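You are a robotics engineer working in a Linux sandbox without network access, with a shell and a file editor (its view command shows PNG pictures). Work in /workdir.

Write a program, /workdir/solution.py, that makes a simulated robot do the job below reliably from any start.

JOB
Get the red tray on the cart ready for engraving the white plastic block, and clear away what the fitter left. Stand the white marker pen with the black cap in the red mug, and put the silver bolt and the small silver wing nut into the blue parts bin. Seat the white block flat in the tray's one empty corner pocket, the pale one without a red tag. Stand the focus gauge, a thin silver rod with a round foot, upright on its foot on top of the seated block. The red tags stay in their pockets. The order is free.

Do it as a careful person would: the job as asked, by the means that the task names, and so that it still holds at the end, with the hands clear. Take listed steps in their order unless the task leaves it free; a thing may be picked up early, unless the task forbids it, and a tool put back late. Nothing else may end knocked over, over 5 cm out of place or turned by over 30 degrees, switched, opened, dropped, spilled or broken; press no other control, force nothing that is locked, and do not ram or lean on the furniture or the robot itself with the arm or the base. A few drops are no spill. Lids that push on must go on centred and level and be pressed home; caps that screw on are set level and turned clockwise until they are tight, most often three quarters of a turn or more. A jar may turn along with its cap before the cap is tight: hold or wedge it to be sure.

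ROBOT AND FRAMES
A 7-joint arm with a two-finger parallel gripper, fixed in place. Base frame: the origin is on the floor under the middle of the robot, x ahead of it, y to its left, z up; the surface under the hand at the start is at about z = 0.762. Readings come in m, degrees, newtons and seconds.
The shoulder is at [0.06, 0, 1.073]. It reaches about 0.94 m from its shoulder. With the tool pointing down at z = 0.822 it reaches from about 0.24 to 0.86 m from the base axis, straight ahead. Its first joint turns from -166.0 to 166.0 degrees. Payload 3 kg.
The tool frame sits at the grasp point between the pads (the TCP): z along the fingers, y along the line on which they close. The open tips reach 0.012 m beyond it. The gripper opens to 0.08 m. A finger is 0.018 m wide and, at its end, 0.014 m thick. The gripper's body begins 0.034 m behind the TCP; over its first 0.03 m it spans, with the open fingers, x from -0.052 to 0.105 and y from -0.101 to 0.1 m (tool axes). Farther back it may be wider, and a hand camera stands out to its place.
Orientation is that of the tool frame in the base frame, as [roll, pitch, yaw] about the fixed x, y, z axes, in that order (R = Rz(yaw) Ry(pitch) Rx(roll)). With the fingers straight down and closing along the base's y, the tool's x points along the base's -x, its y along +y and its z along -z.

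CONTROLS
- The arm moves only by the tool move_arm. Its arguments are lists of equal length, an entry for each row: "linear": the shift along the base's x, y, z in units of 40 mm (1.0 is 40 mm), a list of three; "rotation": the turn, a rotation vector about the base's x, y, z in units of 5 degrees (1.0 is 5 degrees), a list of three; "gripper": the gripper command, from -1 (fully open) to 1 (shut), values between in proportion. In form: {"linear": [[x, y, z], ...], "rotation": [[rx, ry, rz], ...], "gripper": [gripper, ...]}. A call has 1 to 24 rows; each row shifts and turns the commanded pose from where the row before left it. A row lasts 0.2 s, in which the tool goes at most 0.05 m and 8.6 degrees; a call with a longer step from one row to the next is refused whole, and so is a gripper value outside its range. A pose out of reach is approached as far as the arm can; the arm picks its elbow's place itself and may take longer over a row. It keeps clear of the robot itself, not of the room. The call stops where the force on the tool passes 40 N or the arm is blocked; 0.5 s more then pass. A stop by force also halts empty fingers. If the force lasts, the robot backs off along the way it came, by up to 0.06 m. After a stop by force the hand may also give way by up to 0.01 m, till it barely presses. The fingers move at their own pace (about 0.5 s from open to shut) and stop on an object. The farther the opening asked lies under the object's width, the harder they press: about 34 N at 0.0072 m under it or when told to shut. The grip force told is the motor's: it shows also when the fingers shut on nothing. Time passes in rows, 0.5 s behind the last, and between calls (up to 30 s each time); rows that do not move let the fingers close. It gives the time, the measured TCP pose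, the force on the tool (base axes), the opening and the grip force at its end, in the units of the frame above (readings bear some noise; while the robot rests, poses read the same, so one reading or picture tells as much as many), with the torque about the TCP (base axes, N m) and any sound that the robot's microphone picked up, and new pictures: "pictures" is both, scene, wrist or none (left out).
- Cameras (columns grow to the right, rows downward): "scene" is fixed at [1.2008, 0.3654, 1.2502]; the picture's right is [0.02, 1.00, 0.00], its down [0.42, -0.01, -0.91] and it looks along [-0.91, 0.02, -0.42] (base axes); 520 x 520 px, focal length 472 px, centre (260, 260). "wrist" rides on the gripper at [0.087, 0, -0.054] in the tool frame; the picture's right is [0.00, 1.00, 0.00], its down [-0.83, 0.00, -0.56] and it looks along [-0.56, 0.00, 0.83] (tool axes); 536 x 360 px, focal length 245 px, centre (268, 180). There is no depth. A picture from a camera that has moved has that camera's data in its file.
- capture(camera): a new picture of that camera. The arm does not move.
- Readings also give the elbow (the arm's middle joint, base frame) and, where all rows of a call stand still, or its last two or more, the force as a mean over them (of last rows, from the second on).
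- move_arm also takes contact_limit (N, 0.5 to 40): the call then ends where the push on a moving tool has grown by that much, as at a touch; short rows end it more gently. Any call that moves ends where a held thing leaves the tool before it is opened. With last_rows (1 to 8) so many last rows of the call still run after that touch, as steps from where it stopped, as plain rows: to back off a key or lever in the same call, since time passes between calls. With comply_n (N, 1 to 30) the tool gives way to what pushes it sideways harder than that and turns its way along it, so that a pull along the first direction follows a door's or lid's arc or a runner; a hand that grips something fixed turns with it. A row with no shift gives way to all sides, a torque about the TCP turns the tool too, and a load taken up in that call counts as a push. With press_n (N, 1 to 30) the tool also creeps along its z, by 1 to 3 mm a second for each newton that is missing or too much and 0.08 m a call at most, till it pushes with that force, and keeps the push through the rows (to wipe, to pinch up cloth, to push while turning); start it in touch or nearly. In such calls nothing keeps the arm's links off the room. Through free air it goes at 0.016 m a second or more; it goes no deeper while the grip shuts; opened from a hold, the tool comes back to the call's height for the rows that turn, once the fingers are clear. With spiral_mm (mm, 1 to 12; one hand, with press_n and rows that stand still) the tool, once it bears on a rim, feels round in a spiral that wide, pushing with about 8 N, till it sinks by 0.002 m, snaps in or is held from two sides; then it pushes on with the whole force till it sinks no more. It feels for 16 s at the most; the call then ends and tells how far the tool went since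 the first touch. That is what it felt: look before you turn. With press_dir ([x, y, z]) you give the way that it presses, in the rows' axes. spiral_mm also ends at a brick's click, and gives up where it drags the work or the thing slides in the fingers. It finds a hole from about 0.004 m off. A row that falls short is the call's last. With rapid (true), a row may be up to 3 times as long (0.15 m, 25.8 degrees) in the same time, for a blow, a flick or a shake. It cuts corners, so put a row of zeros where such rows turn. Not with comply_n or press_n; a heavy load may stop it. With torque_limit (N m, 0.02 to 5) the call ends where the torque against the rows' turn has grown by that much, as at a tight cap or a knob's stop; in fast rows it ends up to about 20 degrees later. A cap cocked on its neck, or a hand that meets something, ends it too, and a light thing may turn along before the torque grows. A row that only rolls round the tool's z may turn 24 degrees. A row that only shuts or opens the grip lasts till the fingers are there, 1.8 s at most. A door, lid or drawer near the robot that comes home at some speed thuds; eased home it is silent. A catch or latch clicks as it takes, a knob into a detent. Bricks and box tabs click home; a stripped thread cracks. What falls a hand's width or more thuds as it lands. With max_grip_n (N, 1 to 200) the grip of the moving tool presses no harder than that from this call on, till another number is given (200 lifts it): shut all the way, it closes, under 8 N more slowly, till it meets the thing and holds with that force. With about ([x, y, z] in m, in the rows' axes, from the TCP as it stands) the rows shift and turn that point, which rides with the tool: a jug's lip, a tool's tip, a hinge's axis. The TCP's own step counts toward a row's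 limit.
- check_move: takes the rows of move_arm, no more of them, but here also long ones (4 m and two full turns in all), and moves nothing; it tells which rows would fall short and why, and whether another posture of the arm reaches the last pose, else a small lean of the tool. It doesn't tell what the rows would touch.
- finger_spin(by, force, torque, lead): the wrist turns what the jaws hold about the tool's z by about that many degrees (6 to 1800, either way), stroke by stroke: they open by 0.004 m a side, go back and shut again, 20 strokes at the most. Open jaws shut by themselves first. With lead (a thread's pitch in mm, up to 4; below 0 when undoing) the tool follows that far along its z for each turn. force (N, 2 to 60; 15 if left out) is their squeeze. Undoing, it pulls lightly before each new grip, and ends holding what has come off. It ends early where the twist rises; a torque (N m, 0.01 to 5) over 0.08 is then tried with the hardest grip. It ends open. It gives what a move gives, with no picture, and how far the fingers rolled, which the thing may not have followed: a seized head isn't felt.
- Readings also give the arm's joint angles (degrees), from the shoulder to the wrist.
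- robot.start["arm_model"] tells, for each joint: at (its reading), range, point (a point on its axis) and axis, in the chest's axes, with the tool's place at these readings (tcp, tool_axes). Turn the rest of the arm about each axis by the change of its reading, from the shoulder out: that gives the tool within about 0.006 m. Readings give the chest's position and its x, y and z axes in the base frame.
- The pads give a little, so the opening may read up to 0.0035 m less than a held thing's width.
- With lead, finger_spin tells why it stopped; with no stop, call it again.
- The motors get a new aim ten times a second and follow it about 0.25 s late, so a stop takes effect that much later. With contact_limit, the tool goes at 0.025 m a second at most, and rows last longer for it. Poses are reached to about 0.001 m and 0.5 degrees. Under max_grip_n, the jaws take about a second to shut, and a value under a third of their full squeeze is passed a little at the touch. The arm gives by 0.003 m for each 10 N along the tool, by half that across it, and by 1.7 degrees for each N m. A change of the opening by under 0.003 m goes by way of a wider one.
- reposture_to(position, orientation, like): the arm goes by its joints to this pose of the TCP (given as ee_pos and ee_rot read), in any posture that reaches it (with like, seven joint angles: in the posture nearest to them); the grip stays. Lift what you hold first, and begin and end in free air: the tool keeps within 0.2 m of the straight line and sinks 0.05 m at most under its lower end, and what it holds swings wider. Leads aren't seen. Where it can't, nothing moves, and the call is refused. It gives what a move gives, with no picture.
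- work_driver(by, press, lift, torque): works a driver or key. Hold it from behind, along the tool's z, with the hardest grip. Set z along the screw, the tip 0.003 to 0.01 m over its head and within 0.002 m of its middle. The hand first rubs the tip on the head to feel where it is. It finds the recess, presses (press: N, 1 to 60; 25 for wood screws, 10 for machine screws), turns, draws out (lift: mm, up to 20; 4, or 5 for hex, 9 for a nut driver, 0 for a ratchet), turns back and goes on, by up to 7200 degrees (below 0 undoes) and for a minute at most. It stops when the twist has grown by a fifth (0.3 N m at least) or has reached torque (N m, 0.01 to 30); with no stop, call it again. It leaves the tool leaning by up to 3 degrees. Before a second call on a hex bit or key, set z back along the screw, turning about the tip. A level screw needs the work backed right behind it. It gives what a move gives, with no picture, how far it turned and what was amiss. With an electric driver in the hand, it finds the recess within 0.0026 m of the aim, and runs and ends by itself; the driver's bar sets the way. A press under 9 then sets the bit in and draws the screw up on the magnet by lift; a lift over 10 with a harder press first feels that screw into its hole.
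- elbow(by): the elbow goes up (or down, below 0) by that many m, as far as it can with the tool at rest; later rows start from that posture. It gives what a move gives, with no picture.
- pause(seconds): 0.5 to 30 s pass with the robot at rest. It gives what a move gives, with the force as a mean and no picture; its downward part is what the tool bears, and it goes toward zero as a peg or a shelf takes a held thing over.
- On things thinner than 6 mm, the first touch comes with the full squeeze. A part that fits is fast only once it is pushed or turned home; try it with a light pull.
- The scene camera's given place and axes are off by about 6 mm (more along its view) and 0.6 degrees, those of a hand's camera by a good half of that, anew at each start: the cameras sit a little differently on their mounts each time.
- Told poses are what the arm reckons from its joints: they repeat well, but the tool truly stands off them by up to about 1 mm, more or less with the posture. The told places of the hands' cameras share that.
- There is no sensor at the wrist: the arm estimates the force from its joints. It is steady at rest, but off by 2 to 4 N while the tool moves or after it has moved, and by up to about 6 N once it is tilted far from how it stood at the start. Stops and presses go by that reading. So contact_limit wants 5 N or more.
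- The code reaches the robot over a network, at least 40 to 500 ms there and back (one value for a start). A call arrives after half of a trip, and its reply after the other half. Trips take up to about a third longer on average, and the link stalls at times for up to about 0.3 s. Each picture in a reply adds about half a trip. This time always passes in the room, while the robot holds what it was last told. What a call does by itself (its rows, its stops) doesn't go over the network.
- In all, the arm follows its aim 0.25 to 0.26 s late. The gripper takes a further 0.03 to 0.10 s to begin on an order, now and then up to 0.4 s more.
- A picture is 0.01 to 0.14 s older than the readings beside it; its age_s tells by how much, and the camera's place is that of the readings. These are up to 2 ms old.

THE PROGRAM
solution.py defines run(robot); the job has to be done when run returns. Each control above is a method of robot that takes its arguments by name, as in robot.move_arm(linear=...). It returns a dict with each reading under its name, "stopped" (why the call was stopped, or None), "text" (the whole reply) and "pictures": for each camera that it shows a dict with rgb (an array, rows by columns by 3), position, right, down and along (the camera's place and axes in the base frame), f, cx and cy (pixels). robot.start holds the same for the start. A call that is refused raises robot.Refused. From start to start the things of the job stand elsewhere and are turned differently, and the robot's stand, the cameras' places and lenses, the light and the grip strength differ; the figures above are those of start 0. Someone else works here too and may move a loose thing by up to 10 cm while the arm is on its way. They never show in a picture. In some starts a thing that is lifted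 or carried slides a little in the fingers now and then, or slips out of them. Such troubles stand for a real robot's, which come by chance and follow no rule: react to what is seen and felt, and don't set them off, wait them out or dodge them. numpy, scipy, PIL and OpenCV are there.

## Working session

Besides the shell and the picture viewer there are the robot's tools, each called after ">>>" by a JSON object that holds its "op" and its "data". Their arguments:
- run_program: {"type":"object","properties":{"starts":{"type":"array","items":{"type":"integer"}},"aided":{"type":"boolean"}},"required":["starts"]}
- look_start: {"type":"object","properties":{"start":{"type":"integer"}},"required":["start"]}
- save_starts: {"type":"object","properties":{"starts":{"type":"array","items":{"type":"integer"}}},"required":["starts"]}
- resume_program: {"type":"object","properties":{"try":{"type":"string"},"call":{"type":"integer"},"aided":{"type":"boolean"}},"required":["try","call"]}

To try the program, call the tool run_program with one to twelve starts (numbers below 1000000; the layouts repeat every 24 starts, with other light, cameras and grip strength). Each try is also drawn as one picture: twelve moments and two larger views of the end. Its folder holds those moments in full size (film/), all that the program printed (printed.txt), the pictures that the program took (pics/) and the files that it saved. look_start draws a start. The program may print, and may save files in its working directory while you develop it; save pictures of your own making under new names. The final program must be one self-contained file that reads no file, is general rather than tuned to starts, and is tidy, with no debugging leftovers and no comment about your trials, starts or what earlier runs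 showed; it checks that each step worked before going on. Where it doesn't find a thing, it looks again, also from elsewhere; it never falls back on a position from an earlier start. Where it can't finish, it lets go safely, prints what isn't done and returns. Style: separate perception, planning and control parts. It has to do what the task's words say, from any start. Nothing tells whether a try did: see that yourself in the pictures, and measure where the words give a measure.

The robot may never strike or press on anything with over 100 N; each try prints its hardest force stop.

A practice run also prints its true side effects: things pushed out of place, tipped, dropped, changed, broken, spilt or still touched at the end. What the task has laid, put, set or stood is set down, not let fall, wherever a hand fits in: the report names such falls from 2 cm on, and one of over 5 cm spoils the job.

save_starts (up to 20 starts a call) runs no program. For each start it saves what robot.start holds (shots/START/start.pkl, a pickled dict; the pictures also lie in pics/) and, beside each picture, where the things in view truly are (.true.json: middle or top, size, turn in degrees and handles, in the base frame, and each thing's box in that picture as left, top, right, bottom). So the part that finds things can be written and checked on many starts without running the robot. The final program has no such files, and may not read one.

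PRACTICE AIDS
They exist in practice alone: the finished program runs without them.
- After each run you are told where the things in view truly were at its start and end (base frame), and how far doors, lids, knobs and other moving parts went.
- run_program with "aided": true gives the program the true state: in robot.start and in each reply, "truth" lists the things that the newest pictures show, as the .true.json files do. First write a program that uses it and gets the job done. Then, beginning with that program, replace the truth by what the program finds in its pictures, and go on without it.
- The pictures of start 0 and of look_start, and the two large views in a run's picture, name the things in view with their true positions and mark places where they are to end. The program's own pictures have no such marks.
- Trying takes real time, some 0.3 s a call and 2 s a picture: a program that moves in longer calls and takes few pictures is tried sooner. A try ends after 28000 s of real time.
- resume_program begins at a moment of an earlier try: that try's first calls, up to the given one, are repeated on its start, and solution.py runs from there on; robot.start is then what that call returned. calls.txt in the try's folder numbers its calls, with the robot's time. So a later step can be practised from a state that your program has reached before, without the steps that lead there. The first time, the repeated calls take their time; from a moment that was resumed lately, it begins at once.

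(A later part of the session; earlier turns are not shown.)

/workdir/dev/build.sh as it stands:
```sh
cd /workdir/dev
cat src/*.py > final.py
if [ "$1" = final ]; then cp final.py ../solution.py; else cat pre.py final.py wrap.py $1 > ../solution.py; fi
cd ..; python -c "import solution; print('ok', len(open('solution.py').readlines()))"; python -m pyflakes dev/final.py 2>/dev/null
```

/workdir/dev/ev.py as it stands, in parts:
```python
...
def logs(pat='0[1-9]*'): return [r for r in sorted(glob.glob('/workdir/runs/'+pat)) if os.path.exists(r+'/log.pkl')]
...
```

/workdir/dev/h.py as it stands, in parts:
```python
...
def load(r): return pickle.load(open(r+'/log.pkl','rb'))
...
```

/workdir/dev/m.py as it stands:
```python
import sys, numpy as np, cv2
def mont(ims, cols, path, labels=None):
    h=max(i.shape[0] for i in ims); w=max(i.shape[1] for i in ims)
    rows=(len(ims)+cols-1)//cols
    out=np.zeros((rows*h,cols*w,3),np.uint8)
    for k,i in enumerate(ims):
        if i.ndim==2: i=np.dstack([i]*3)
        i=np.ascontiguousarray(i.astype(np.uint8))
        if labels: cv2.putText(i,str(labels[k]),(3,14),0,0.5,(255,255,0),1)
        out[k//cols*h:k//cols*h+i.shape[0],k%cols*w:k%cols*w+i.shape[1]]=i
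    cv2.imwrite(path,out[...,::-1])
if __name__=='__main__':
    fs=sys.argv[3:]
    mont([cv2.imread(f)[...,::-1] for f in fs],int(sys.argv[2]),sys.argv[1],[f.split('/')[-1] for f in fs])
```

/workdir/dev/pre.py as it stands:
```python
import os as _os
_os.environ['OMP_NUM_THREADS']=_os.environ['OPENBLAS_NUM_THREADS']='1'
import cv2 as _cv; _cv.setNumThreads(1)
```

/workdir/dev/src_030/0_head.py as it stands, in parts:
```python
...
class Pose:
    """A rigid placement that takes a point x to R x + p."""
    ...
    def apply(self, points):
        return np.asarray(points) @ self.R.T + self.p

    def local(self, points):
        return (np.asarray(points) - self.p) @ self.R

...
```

```bash
cd /workdir/dev; cat raw.py; cat sheet.py; ls ../runs/030_start165 ../runs/030_start165/film; ls ../runs/030_start165/pics | wc -l; grep -h "side effect\|dropped\|let fall" -r ../runs/*/*.txt 2>/dev/null | head
```

```text
# an unaided run's pictures, replayed through the survey's perception
from h import *
import json
class Raw:
    def __init__(s,r,opening=.08):
        s.r='/workdir/runs/'+r; num=lambda f:int(f.split('/')[-1].split('_')[0])
        s.files={num(f):f for f in sorted(glob.glob(s.r+'/pics/*_wrist.png'),key=num)}; s.nums=list(s.files)[1:]; s.mount=LEVEL
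        s.S=Scene(); s.over=[s.view(n) for n in s.nums[:5]]; s.tv=[s.view(n) for n in s.nums[5:9]]
        c=np.mean([v.pose.p for v in s.tv],0); f=s.S.sightings('tray',s.tv,c,.3)[0]; s.mount=s.S.note_tray(s.tv+s.over,f.pose)
    def view(s,n,opening=.08):
        f=s.files[n]; p=json.load(open(f[:-3]+'json')); p['rgb']=cv2.imread(f)[...,::-1].copy()
        cam=Pose(p['position'],np.column_stack([p['right'],p['down'],p['along']])); tool=cam@CAMERA_IN_TOOL.inverse()
        v=View(p,s.mount,[tool.apply(b.surface(1)) for b in finger_solids(opening)+knuckles(opening)]); v.rgb=p['rgb']; v.tool=tool; return v
# contact sheet of a run's wrist pictures: sheet.py run from to step [cols]
import sys,glob,cv2,numpy as np
from m import mont
r='/workdir/runs/'+sys.argv[1]; F=[f for f in sorted(glob.glob(r+'/pics/*_wrist.png'),key=lambda f:int(f.split('/')[-1].split('_')[0]))]
num=lambda f:int(f.split('/')[-1].split('_')[0])
a,b,s=map(int,sys.argv[2:5]); F=[f for f in F if a<=num(f)<=b][::s]
k=float(sys.argv[6]) if len(sys.argv)>6 else .6
mont([cv2.resize(cv2.imread(f)[...,::-1],None,fx=k,fy=k,interpolation=cv2.INTER_AREA) for f in F],int(sys.argv[5]) if len(sys.argv)>5 else 5,'/workdir/dev/a.png',[str(num(f)) for f in F])
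print(len(F))
../runs/030_start165:
calls.txt
film
film.png
pics
printed.txt
solution.py

../runs/030_start165/film:
00_0s.png
01_44s.png
02_84s.png
03_139s.png
04_218s.png
05_341s.png
06_480s.png
07_661s.png
08_817s.png
09_1007s.png
10_1177s.png
11_1410s.png
334
```

View /workdir/runs/030_start165/film.png

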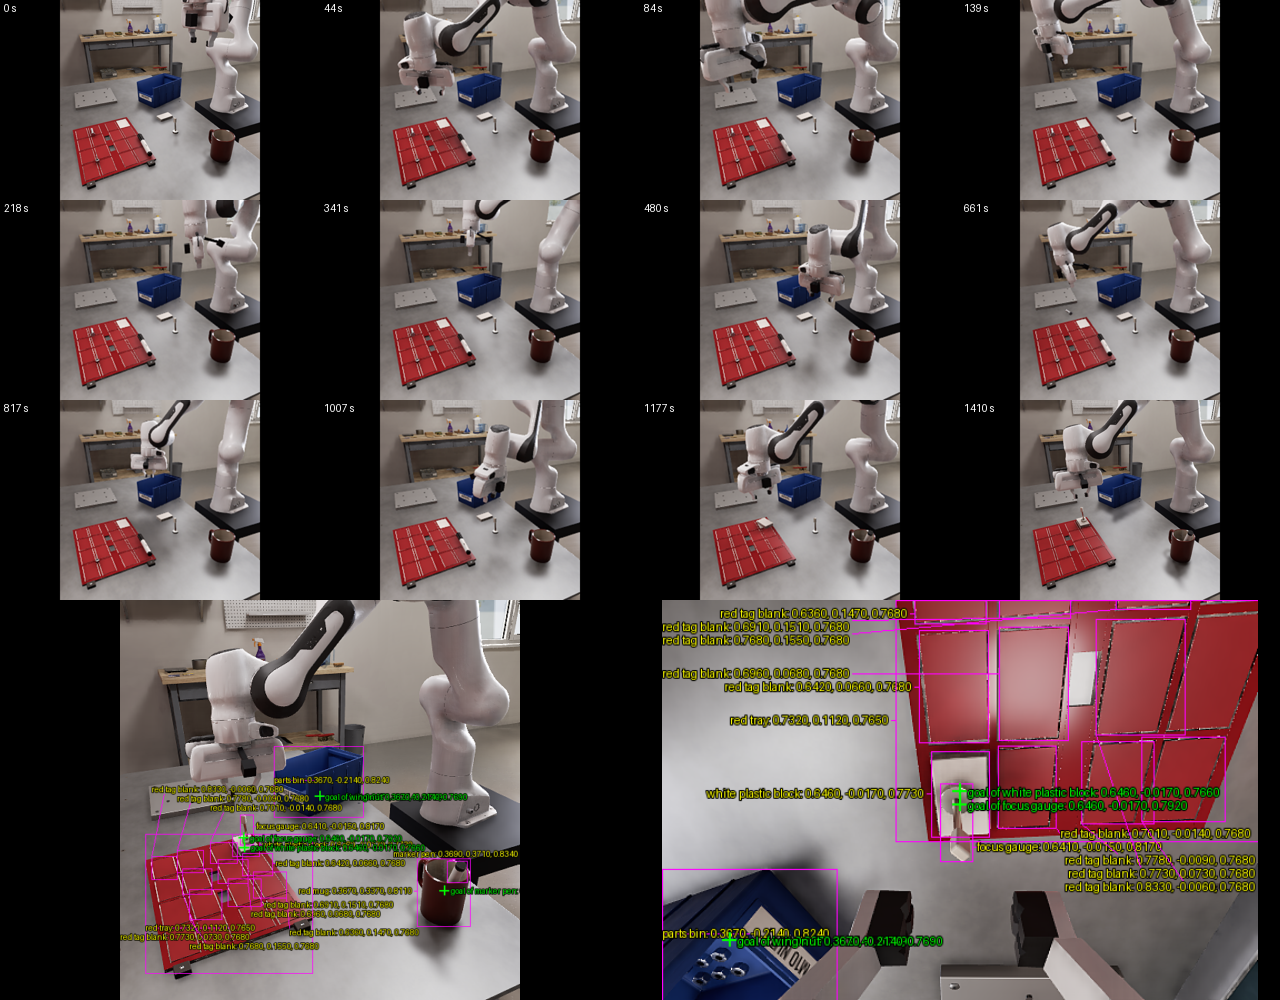

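```bash
cd /workdir/dev; export OMP_NUM_THREADS=1; ls ../runs/030_start165/pics | grep png | tr '\n' ' ' | sed 's/_wrist.png//g' | cut -c1-900; python sheet.py 030_start165 0 100 2 8 .36; awk '{print $4}' ../runs/030_start165/calls.txt | sort | uniq -c
```

```text
000_scene.png 000 002_scene.png 007 011 016 022 029 036 042 048 055 064 071 078 085 091 097 1004 1008 1023 1029 1034 103 1043 1046 1055 1069 1075 1082 109 115 121 126 134 140 147 154 161 167 172 179 185 190 196 202 209 215 222 229 235 241 246 251 257 263 270 276 283 289 297 302 309 314 319 326 332 338 343 351 357 362 369 375 381 388 394 400 407 413 418 423 430 438 441 456 461 466 473 479 485 493 496 502 507 512 517 523 528 535 538 553 558 563 569 575 582 588 593 598 605 608 618 630 635 641 650 653 665 675 680 685 691 697 703 709 715 721 729 732 745 751 757 763 769 775 784 787 797 809 815 822 830 833 849 856 862 868 874 880 886 892 898 907 910 922 928 934 939 944 950 959 962 972 985 991 997 
8
    165 capture
    324 check_move
     90 elbow
    275 move_arm
    165 pause
```

View /workdir/dev/a.png

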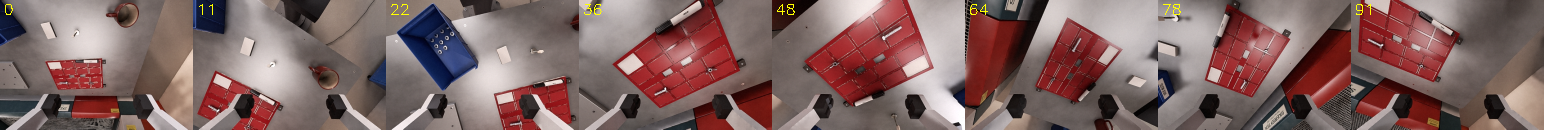

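```bash
cd /workdir/dev; export OMP_NUM_THREADS=1; python sheet.py 030_start165 0 445 1 10 .3
```

```text
72
```

View /workdir/dev/a.png

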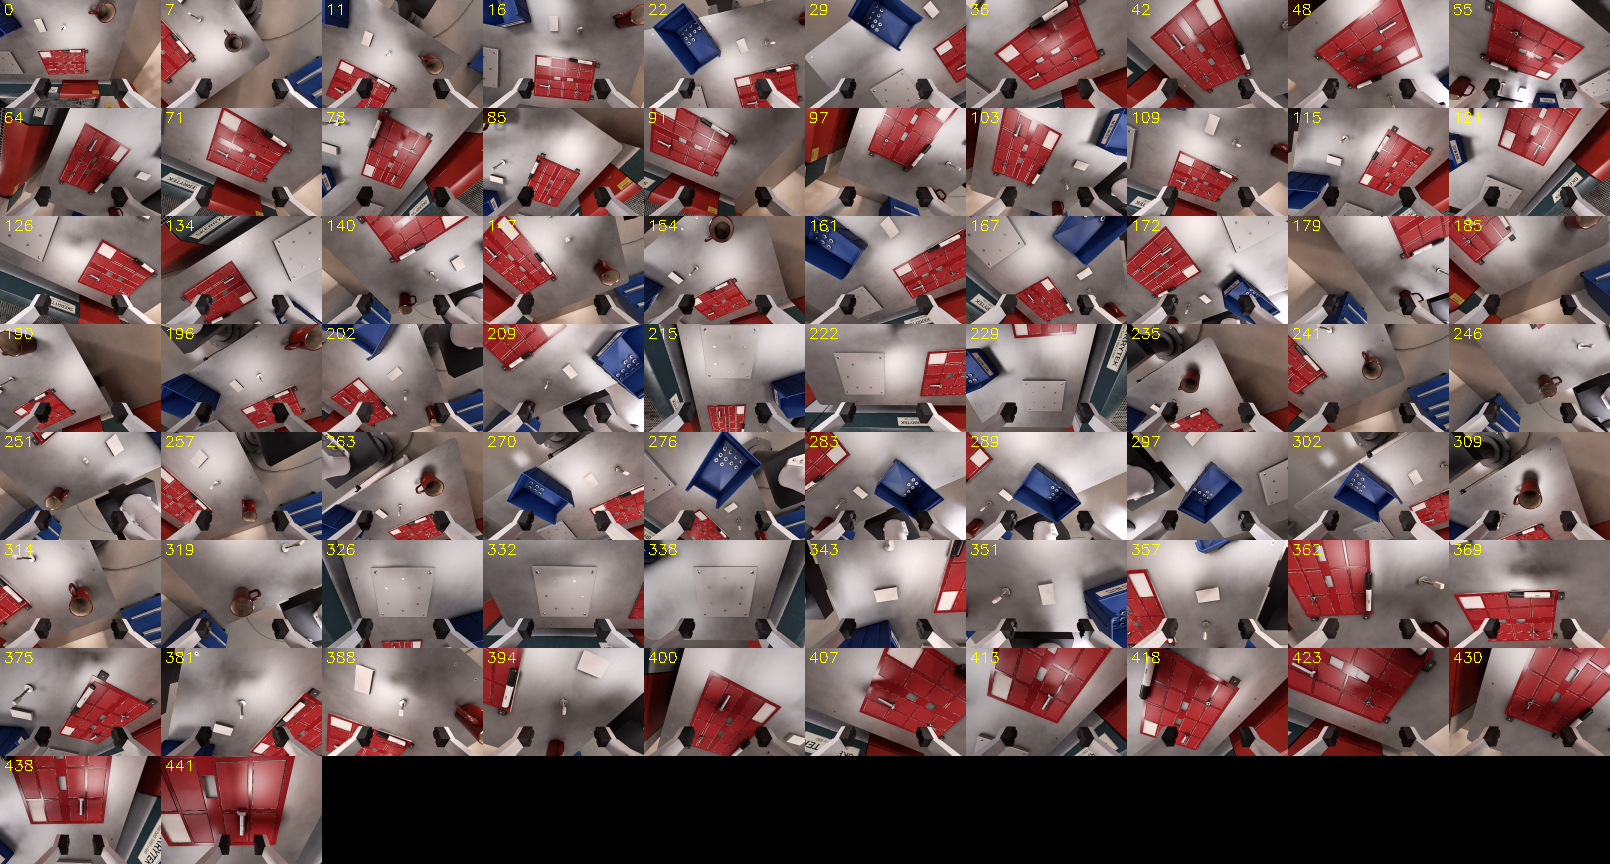

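```bash
cd /workdir/dev; export OMP_NUM_THREADS=1; python sheet.py 030_start165 438 1100 1 11 .28
```

```text
95
```

View /workdir/dev/a.png

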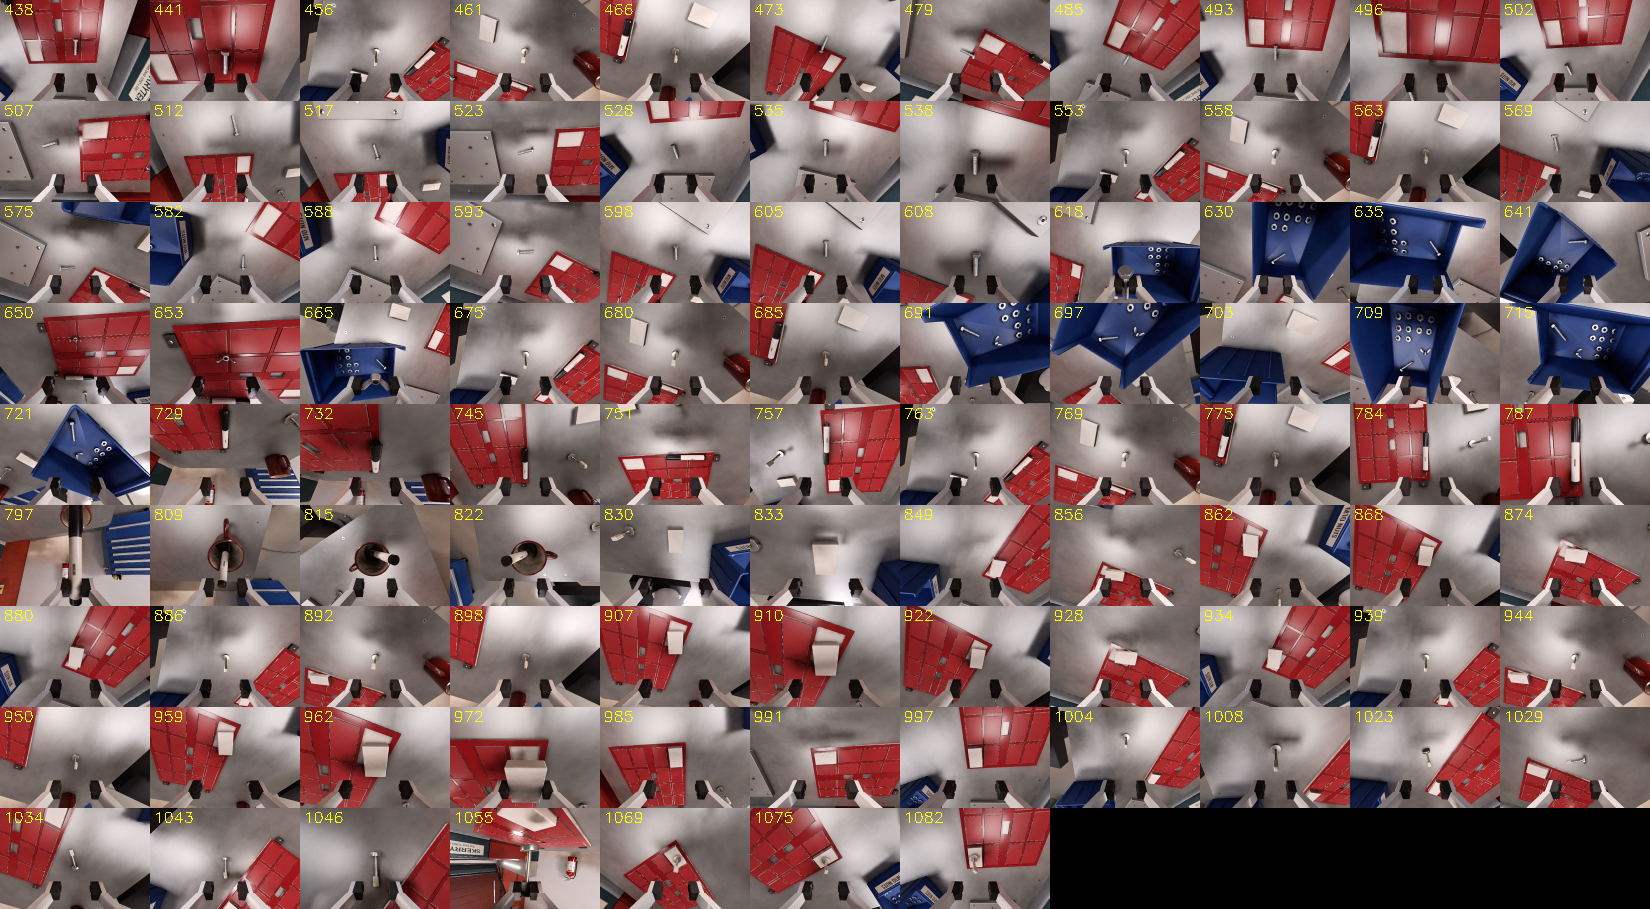

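```bash
cd /workdir/dev; export OMP_NUM_THREADS=1; grep -n capture ../runs/030_start165/calls.txt | awk -F'[: ]' '{printf "%s ",$1}' | cut -c1-1200; echo; sed -n 775,800p ../runs/030_start165/calls.txt | tr '\n' ';'; echo; sed -n 848,875p ../runs/030_start165/calls.txt | tr '\n' ';'; echo; cat ../runs/030_start165/pics/910_wrist.json | head -c 800; python - <<'E'
import cv2,numpy as np
from m import mont
r='/workdir/runs/030_start165/pics/'
ns=[833,862,868,874,907,910,922,928,934,959,962,972]
mont([cv2.resize(cv2.imread(r+f'{n}_wrist.png')[...,::-1],None,fx=.75,fy=.75,interpolation=cv2.INTER_AREA) for n in ns],4,'/workdir/dev/a.png',[str(n) for n in ns])
E
```

```text
2 6 10 14 19 24 30 35 40 46 53 59 65 71 76 81 86 91 96 101 106 112 118 124 130 136 141 146 152 157 162 167 173 179 185 191 197 203 208 213 218 223 229 235 241 247 253 260 265 271 276 281 287 293 298 303 310 316 321 327 333 339 345 351 357 363 369 374 379 385 393 396 410 415 420 426 432 438 445 448 454 459 464 469 474 479 486 489 503 508 513 519 525 531 537 542 547 554 557 566 578 583 588 597 600 611 621 626 631 637 643 648 654 660 666 674 677 689 695 701 707 713 719 727 730 740 752 758 764 772 775 791 797 803 809 815 821 827 833 839 847 850 862 868 874 879 884 890 898 901 911 924 930 936 943 946 961 967 972 981 984 993 1006 1012 1019 

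775 1086.5 s capture;776 1088.0 s move_arm;777 1090.0 s move_arm;778 1091.8 s move_arm;779 1093.5 s move_arm;780 1093.9 s check_move;781 1094.3 s check_move;782 1100.0 s move_arm;783 1103.3 s move_arm;784 1104.6 s move_arm;785 1106.0 s move_arm;786 1106.5 s check_move;787 1106.9 s check_move;788 1108.6 s move_arm;789 1109.8 s elbow;790 1111.2 s pause;791 1111.5 s capture;792 1112.2 s check_move;793 1112.6 s check_move;794 1116.3 s move_arm;795 1117.5 s elbow;796 1118.9 s pause;797 1119.3 s capture;798 1120.1 s check_move;799 1120.5 s check_move;800 1124.1 s move_arm;
848 1182.3 s move_arm;849 1183.7 s pause;850 1184.0 s capture;851 1185.6 s move_arm;852 1187.5 s move_arm;853 1189.7 s move_arm;854 1192.3 s move_arm;855 1193.6 s move_arm;856 1195.4 s move_arm;857 1195.9 s check_move;858 1196.3 s check_move;859 1197.7 s move_arm;860 1198.9 s elbow;861 1200.3 s pause;862 1200.7 s capture;863 1201.3 s check_move;864 1201.7 s check_move;865 1205.3 s move_arm;866 1206.8 s elbow;867 1208.2 s pause;868 1208.6 s capture;869 1209.3 s check_move;870 1209.6 s check_move;871 1213.3 s move_arm;872 1214.9 s elbow;873 1216.3 s pause;874 1216.7 s capture;875 1217.9 s check_move;
{"position": [0.6694, -0.0817, 0.8908], "right": [-0.9337, -0.3578, -0.0033], "down": [-0.2971, 0.7701, 0.5645], "along": [-0.1995, 0.528, -0.8254], "f": 245.1, "cx": 268.0, "cy": 180.0, "age_s": 0.046}
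```

View /workdir/dev/a.png

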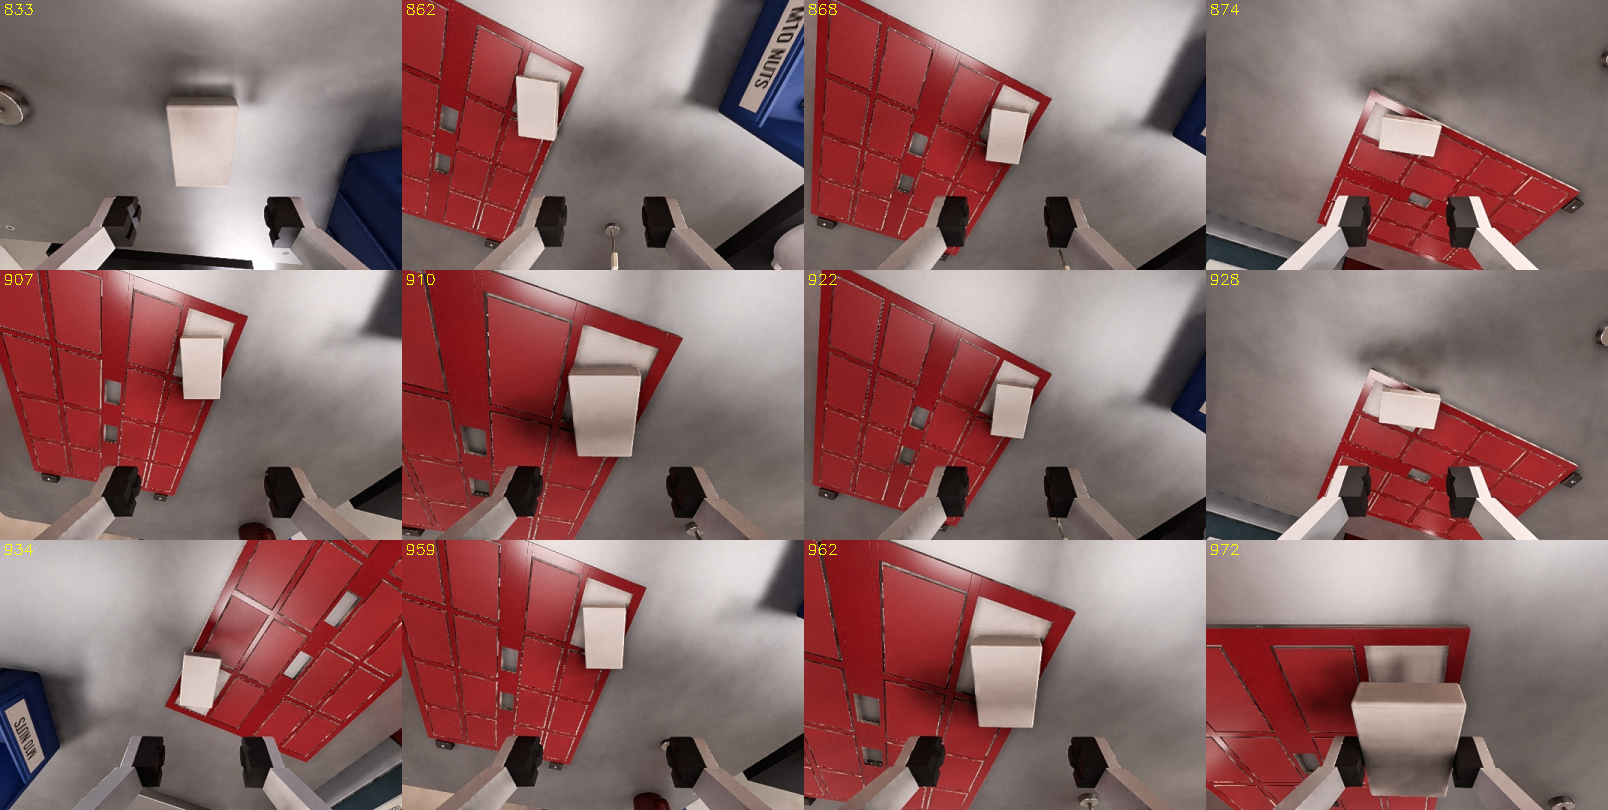

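```bash
cd /workdir; cat > solution.py <<'E'
def run(robot):
    r = robot.pause(seconds=1)
    print(r['ee_pos'], r['ee_rot'], r['opening'])
E
sed -n 596,628p runs/030_start165/calls.txt | tr '\n' ';'
```

```text
596 838.0 s pause;597 838.4 s capture;598 840.4 s move_arm;599 841.8 s pause;600 842.1 s capture;601 843.7 s move_arm;602 845.6 s move_arm;603 847.4 s move_arm;604 849.1 s move_arm;605 849.7 s check_move;606 850.1 s check_move;607 855.8 s move_arm;608 858.9 s move_arm;609 860.1 s elbow;610 861.5 s pause;611 861.8 s capture;612 862.7 s check_move;613 863.9 s move_arm;614 867.7 s move_arm;615 868.9 s move_arm;616 870.2 s move_arm;617 870.6 s check_move;618 871.0 s check_move;619 874.1 s move_arm;620 875.5 s pause;621 875.9 s capture;622 876.5 s check_move;623 876.9 s check_move;624 880.8 s move_arm;625 882.2 s pause;626 882.6 s capture;627 883.2 s check_move;628 883.6 s check_move;
```

>>> {"op": "resume_program", "data": {"try": "030_start165", "call": 616}}

```text
start 165: the program ran to its end; ended at 872 s after 1 calls; force stops 0; side effects: none; picture: runs/031_start165/film.png
truly, at the start (base frame, m): marker pen middle [0.607, 0.187, 0.778], turned -90.0 degrees; red mug middle [0.367, 0.337, 0.811], turned -90.0 degrees; bolt middle [0.789, 0.011, 0.778], turned -90.0 degrees; parts bin middle [0.367, -0.214, 0.824], turned 112.0 degrees; wing nut middle [0.792, 0.205, 0.779], turned -90.0 degrees; white plastic block middle [0.438, 0.012, 0.769], turned -170.0 degrees; red tray corner pocket top [0.646, -0.017, 0.766], turned -87.0 degrees; focus gauge middle [0.446, 0.146, 0.798], turned 110.0 degrees
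truly, at the end (base frame, m): marker pen middle [0.607, 0.187, 0.778], turned -90.0 degrees; red mug middle [0.367, 0.337, 0.811], turned -90.0 degrees; bolt middle [0.446, -0.201, 0.774], turned 157.0 degrees; parts bin middle [0.367, -0.214, 0.824], turned 112.0 degrees; wing nut middle [0.361, -0.168, 0.772], turned -61.0 degrees; white plastic block middle [0.438, 0.012, 0.769], turned -170.0 degrees; red tray corner pocket top [0.646, -0.017, 0.766], turned -87.0 degrees; focus gauge middle [0.446, 0.146, 0.798], turned 110.0 degrees; nut middle [0.351, -0.237, 0.77], turned -144.0 degrees; nut middle [0.3, -0.191, 0.77], turned -110.0 degrees; nut middle [0.312, -0.218, 0.77], turned -149.0 degrees; nut middle [0.324, -0.248, 0.77], turned -139.0 degrees; nut middle [0.364, -0.265, 0.77], turned -110.0 degrees; nut middle [0.336, -0.274, 0.77], turned -128.0 degrees; nut middle [0.268, -0.203, 0.77], turned -157.0 degrees; nut middle [0.28, -0.232, 0.77], turned -144.0 degrees
[0.379, -0.1686, 0.9275] [171.5, -19.9, 114.3] 0.04
```

>>> {"op": "resume_program", "data": {"try": "030_start165", "call": 785}}

```text
start 165: the program ran to its end; ended at 1109 s after 1 calls; force stops 0; side effects: part is still touched; picture: runs/032_start165/film.png
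truly, at the start (base frame, m): marker pen middle [0.607, 0.187, 0.778], turned -90.0 degrees; red mug middle [0.367, 0.337, 0.811], turned -90.0 degrees; bolt middle [0.789, 0.011, 0.778], turned -90.0 degrees; parts bin middle [0.367, -0.214, 0.824], turned 112.0 degrees; wing nut middle [0.792, 0.205, 0.779], turned -90.0 degrees; white plastic block middle [0.438, 0.012, 0.769], turned -170.0 degrees; red tray corner pocket top [0.646, -0.017, 0.766], turned -87.0 degrees; focus gauge middle [0.446, 0.146, 0.798], turned 110.0 degrees
truly, at the end (base frame, m): marker pen middle [0.371, 0.374, 0.835], turned -109.0 degrees; red mug middle [0.367, 0.337, 0.811], turned -90.0 degrees; parts bin middle [0.367, -0.214, 0.824], turned 112.0 degrees; white plastic block middle [0.645, -0.018, 0.856], turned -87.0 degrees; red tray corner pocket top [0.646, -0.017, 0.766], turned -87.0 degrees; focus gauge middle [0.446, 0.146, 0.798], turned 110.0 degrees; red tag blank middle [0.701, -0.014, 0.768], turned -87.0 degrees; red tag blank middle [0.641, 0.065, 0.768], turned -87.0 degrees; red tag blank middle [0.696, 0.068, 0.768], turned -87.0 degrees; red tag blank middle [0.778, -0.009, 0.768], turned -87.0 degrees; red tag blank middle [0.773, 0.073, 0.768], turned -87.0 degrees; red tray middle [0.732, 0.112, 0.765], turned -87.0 degrees; red tag blank middle [0.637, 0.147, 0.768], turned -87.0 degrees; red tag blank middle [0.691, 0.151, 0.768], turned -87.0 degrees; red tag blank middle [0.833, -0.006, 0.768], turned -87.0 degrees; red tag blank middle [0.828, 0.076, 0.768], turned -87.0 degrees
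[0.6448, -0.0188, 0.8616] [180.0, 0.1, 93.5] 0.0438
```

```bash
cd /workdir; cat > solution.py <<'E'
import numpy as np
from scipy.spatial.transform import Rotation
def run(robot):
    print(robot.start.get('text','')[:600])
    r = robot.pause(seconds=.5)
    c = robot.capture(camera='wrist')
    R = Rotation.from_euler('xyz', r['ee_rot'], degrees=True).as_matrix()
    print(r['ee_pos'], r['ee_rot'], r['opening'], r['grasp_force'])
    for t in c.get('truth', []):
        if 'block' in t['name']:
            print(t, ((np.array(t['centre']) - r['ee_pos']) @ R * 1000).round(1))
E
```

```text
(no output)
```

>>> {"op": "resume_program", "data": {"try": "030_start165", "call": 779, "aided": true}}

```text
start 165: the program ran to its end; ended at 1096 s after 2 calls; force stops 0; side effects: none; picture: runs/033_start165/film.png
truly, at the start (base frame, m): marker pen middle [0.607, 0.187, 0.778], turned -90.0 degrees; red mug middle [0.367, 0.337, 0.811], turned -90.0 degrees; bolt middle [0.789, 0.011, 0.778], turned -90.0 degrees; parts bin middle [0.367, -0.214, 0.824], turned 112.0 degrees; wing nut middle [0.792, 0.205, 0.779], turned -90.0 degrees; white plastic block middle [0.438, 0.012, 0.769], turned -170.0 degrees; red tray corner pocket top [0.646, -0.017, 0.766], turned -87.0 degrees; focus gauge middle [0.446, 0.146, 0.798], turned 110.0 degrees
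truly, at the end (base frame, m): marker pen middle [0.371, 0.373, 0.835], turned -112.0 degrees; red mug middle [0.367, 0.337, 0.811], turned -90.0 degrees; parts bin middle [0.367, -0.214, 0.824], turned 112.0 degrees; white plastic block middle [0.439, 0.009, 0.769], turned -166.0 degrees; red tray corner pocket top [0.646, -0.017, 0.766], turned -87.0 degrees; focus gauge middle [0.446, 0.146, 0.798], turned 110.0 degrees; red tag blank middle [0.641, 0.065, 0.768], turned -87.0 degrees; red tag blank middle [0.636, 0.147, 0.768], turned -87.0 degrees; red tag blank middle [0.701, -0.014, 0.768], turned -87.0 degrees; red tag blank middle [0.696, 0.068, 0.768], turned -87.0 degrees; red tag blank middle [0.691, 0.151, 0.768], turned -87.0 degrees; red tag blank middle [0.631, 0.23, 0.768], turned -87.0 degrees; red tray middle [0.732, 0.112, 0.765], turned -87.0 degrees; red tag blank middle [0.686, 0.233, 0.768], turned -87.0 degrees; red tag blank middle [0.773, 0.073, 0.768], turned -87.0 degrees; red tag blank middle [0.778, -0.009, 0.768], turned -87.0 degrees
clock: 1094.2
ee_pos: [0.4372, 0.0116, 0.8242]
ee_rot: [179.6, 0.0, 10.4]
force: [0.1, -1.8, 1.1]
moment: [0.18, 0.01, -0.03]
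opening: 0.0
grasp_force: 24.0
joint angles: [24.3, 5.4, -20.9, 159.9, 6.1, 15.0, -192.7]
elbow: [0.1689, 0.0169, 1.38]
joints allow a turn about the tool's z of: [350.0, -20.0]
chest position: [0.0001, -0.0002, 1.073]
chest axes: [[1.0, 0.0, 0.0], [0.0, 1.0, 0.0], [0.0, 0.0, 1.0]]
stopped in row 4: the held thing left the tool; the commanded pose is now the measured one
[0.4372, 0.0116, 0.8242] [179.6, 0.0, 10.4] 0.0 23.8
{'name': 'white plastic block', 'centre': [0.439, 0.009, 0.769], 'size': [0.072, 0.044, 0.015], 'yaw': -166.0, 'tilt': 0, 'foot_top_z': [0.762, 0.777]} [ 1.3  2.5 55.2]
```

>>> {"op": "resume_program", "data": {"try": "030_start165", "call": 783, "aided": true}}

```text
start 165: the program ran to its end; ended at 1107 s after 2 calls; force stops 0; side effects: none; picture: runs/034_start165/film.png
truly, at the start (base frame, m): marker pen middle [0.607, 0.187, 0.778], turned -90.0 degrees; red mug middle [0.367, 0.337, 0.811], turned -90.0 degrees; bolt middle [0.789, 0.011, 0.778], turned -90.0 degrees; parts bin middle [0.367, -0.214, 0.824], turned 112.0 degrees; wing nut middle [0.792, 0.205, 0.779], turned -90.0 degrees; white plastic block middle [0.438, 0.012, 0.769], turned -170.0 degrees; red tray corner pocket top [0.646, -0.017, 0.766], turned -87.0 degrees; focus gauge middle [0.446, 0.146, 0.798], turned 110.0 degrees
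truly, at the end (base frame, m): marker pen middle [0.371, 0.373, 0.835], turned -112.0 degrees; red mug middle [0.367, 0.337, 0.811], turned -90.0 degrees; parts bin middle [0.367, -0.214, 0.824], turned 112.0 degrees; white plastic block middle [0.439, 0.009, 0.769], turned -166.0 degrees; red tray corner pocket top [0.646, -0.017, 0.766], turned -87.0 degrees; focus gauge middle [0.446, 0.146, 0.798], turned 110.0 degrees; red tag blank middle [0.701, -0.014, 0.768], turned -87.0 degrees; red tag blank middle [0.641, 0.065, 0.768], turned -87.0 degrees; red tag blank middle [0.696, 0.068, 0.768], turned -87.0 degrees; red tag blank middle [0.778, -0.009, 0.768], turned -87.0 degrees; red tag blank middle [0.773, 0.073, 0.768], turned -87.0 degrees; red tray middle [0.732, 0.112, 0.765], turned -87.0 degrees; red tag blank middle [0.636, 0.147, 0.768], turned -87.0 degrees; red tag blank middle [0.691, 0.151, 0.768], turned -87.0 degrees; red tag blank middle [0.833, -0.006, 0.768], turned -87.0 degrees; red tag blank middle [0.828, 0.076, 0.768], turned -87.0 degrees
clock: 1105.1
ee_pos: [0.6453, -0.0183, 0.8132]
ee_rot: [179.7, 0.4, 93.2]
force: [0.0, -0.9, 2.2]
moment: [-0.05, 0.07, 0.15]
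opening: 0.0
grasp_force: 24.0
joint angles: [35.5, 37.1, -36.8, 117.4, 36.3, 36.8, 61.2]
elbow: [0.2869, 0.1009, 1.285]
joints allow a turn about the tool's z of: [70.0, -330.0]
chest position: [0.0001, -0.0002, 1.073]
chest axes: [[1.0, 0.0, 0.0], [0.0, 1.0, 0.0], [0.0, 0.0, 1.0]]
[0.6452, -0.0182, 0.8136] [179.7, 0.4, 93.3] 0.0 23.8
{'name': 'white plastic block', 'centre': [0.439, 0.009, 0.769], 'size': [0.072, 0.044, 0.015], 'yaw': -166.0, 'tilt': 0, 'foot_top_z': [0.762, 0.777]} [  39.3 -204.5   43.3]
```

```bash
cd /workdir/dev; export OMP_NUM_THREADS=1 OPENBLAS_NUM_THREADS=1; sh build.sh final; cat ev.py | head -40; cat > t.py <<'E'
from ev import *
out=[]
for r in logs():
    try: L=pickle.load(open(r+'/log.pkl','rb'))
    except Exception as e: continue
    for e in L['events']:
        if e['kind']=='hand' and e['name'] in e['truth']:
            n=e['name']; p=L['pics'][e['idx'][0]]; tool=Pose(*p['tool']); pr=Pose(*e['prior']); rs=Pose(*e['result'])
            mid=dict(block=(0,0,0),gauge=(0,0,.036),pen=(0,0,0)).get(n)
            if mid is None: continue
            true=tool.local(e['truth'][n]['centre'])
            out.append((n,r.split('/')[-1],(true-pr.apply(mid))*1000,(rs.apply(mid)-pr.apply(mid))*1000,pr.apply(mid)*1000,np.degrees(np.arcsin(tool.R[2,0]))))
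for n in ('block',):
    Q=[o for o in out if o[0]==n]; print(n,len(Q))
    for o in Q:
        if np.linalg.norm(o[2])>2.2: print(o[1],o[2].round(1),o[3].round(1),o[4].round(1),round(o[5]))
E
timeout 550 python t.py
```

```text
ok 1821
from h import *
class Log:
    def __init__(s,r):
        s.r=r if '/' in r else '/workdir/runs/'+r; d=pickle.load(open(s.r+'/log.pkl','rb')); s.pics,s.events=d['pics'],d['events']; s.mount=Pose(*d['mount']); s.name=s.r.split('/')[-1]
    def view(s,i):
        e=s.pics[i]; tool=Pose(*e['tool']); c=[tool.apply(b.surface(1)) for b in finger_solids(e['opening'])+knuckles(e['opening'])]
        if e['load']: c+=[(tool@Pose(*e['load'][1])).apply(b.surface(.01)) for b in SOLIDS[e['load'][0]]]
        v=View(e['picture'],s.mount,c); v.tool=tool; v.rgb=e['picture']['rgb']; return v
    def views(s,e): return [s.view(i) for i in e['idx']]
    def scene(s,e):
        S=Scene(); S.things={n:Pose(*p) for n,p in e['things'].items()}; S.corner=e['corner']; return S
def logs(pat='0[1-9]*'): return [r for r in sorted(glob.glob('/workdir/runs/'+pat)) if os.path.exists(r+'/log.pkl')]
def terr(n,pose,e): return np.linalg.norm(pose.apply(MID[n])-e['truth'][n]['centre'])*1000 if n in e['truth'] else -1
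if __name__=='__main__':
    L=Log(sys.argv[1])
    if len(sys.argv)==2: print(' '.join(f"{i}:{e['kind'][:4]}-{e['name']}" for i,e in enumerate(L.events) if e['kind']!='confirm' or e['result'])); sys.exit()
    ims=[];lab=[]
    for a in sys.argv[2].split(','):
        e=L.events[int(a)]; n=e['name']
        for v in L.views(e):
            P=v.tool@Pose(*e['result']) if e['kind']=='hand' else Pose(*e['result'][0]) if e['kind']=='inspect' else Pose(*e['things'][n])
            if len(sys.argv)>3: ims.append(draw(v.rgb.copy(),v,SHAPES[n],P))
            else: ims.append(crop(v,SHAPES[n],P,300))
            lab.append(f"{a} {e['kind']} {n}")
    mont(ims,3 if len(sys.argv)>3 else 6,'/workdir/dev/a.png',lab)
block 48
010_start0 [-0.9  0.9  5.5] [-1.8  0.2  6.9] [ 0.  -0.3 10.2] 0
011_start11 [-0.7 -0.3  5.7] [0.  0.  5.4] [ 2.  -0.2 10.9] -10
012_start43 [0.3 0.2 4.7] [0.  0.  4.6] [-0.2  0.2  9.7] 0
016_start47 [0.6 1.1 4.6] [0.  0.  4.8] [-0.3 -0.7 10.2] 0
017_start24 [ 0.  -0.6  3.6] [0.  0.  3.2] [ 0.1  0.1 10.4] 0
017_start49 [-1.6 -0.3  4.6] [0. 0. 5.] [-3.2  0.5 11.6] 18
017_start56 [-0.  -0.2  6.7] [0.  0.  6.3] [-1.9 -0.1 11.2] 10
029_start155 [-0.4  0.1  2.7] [0. 0. 3.] [-3.1  0.1 11.7] 18
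```

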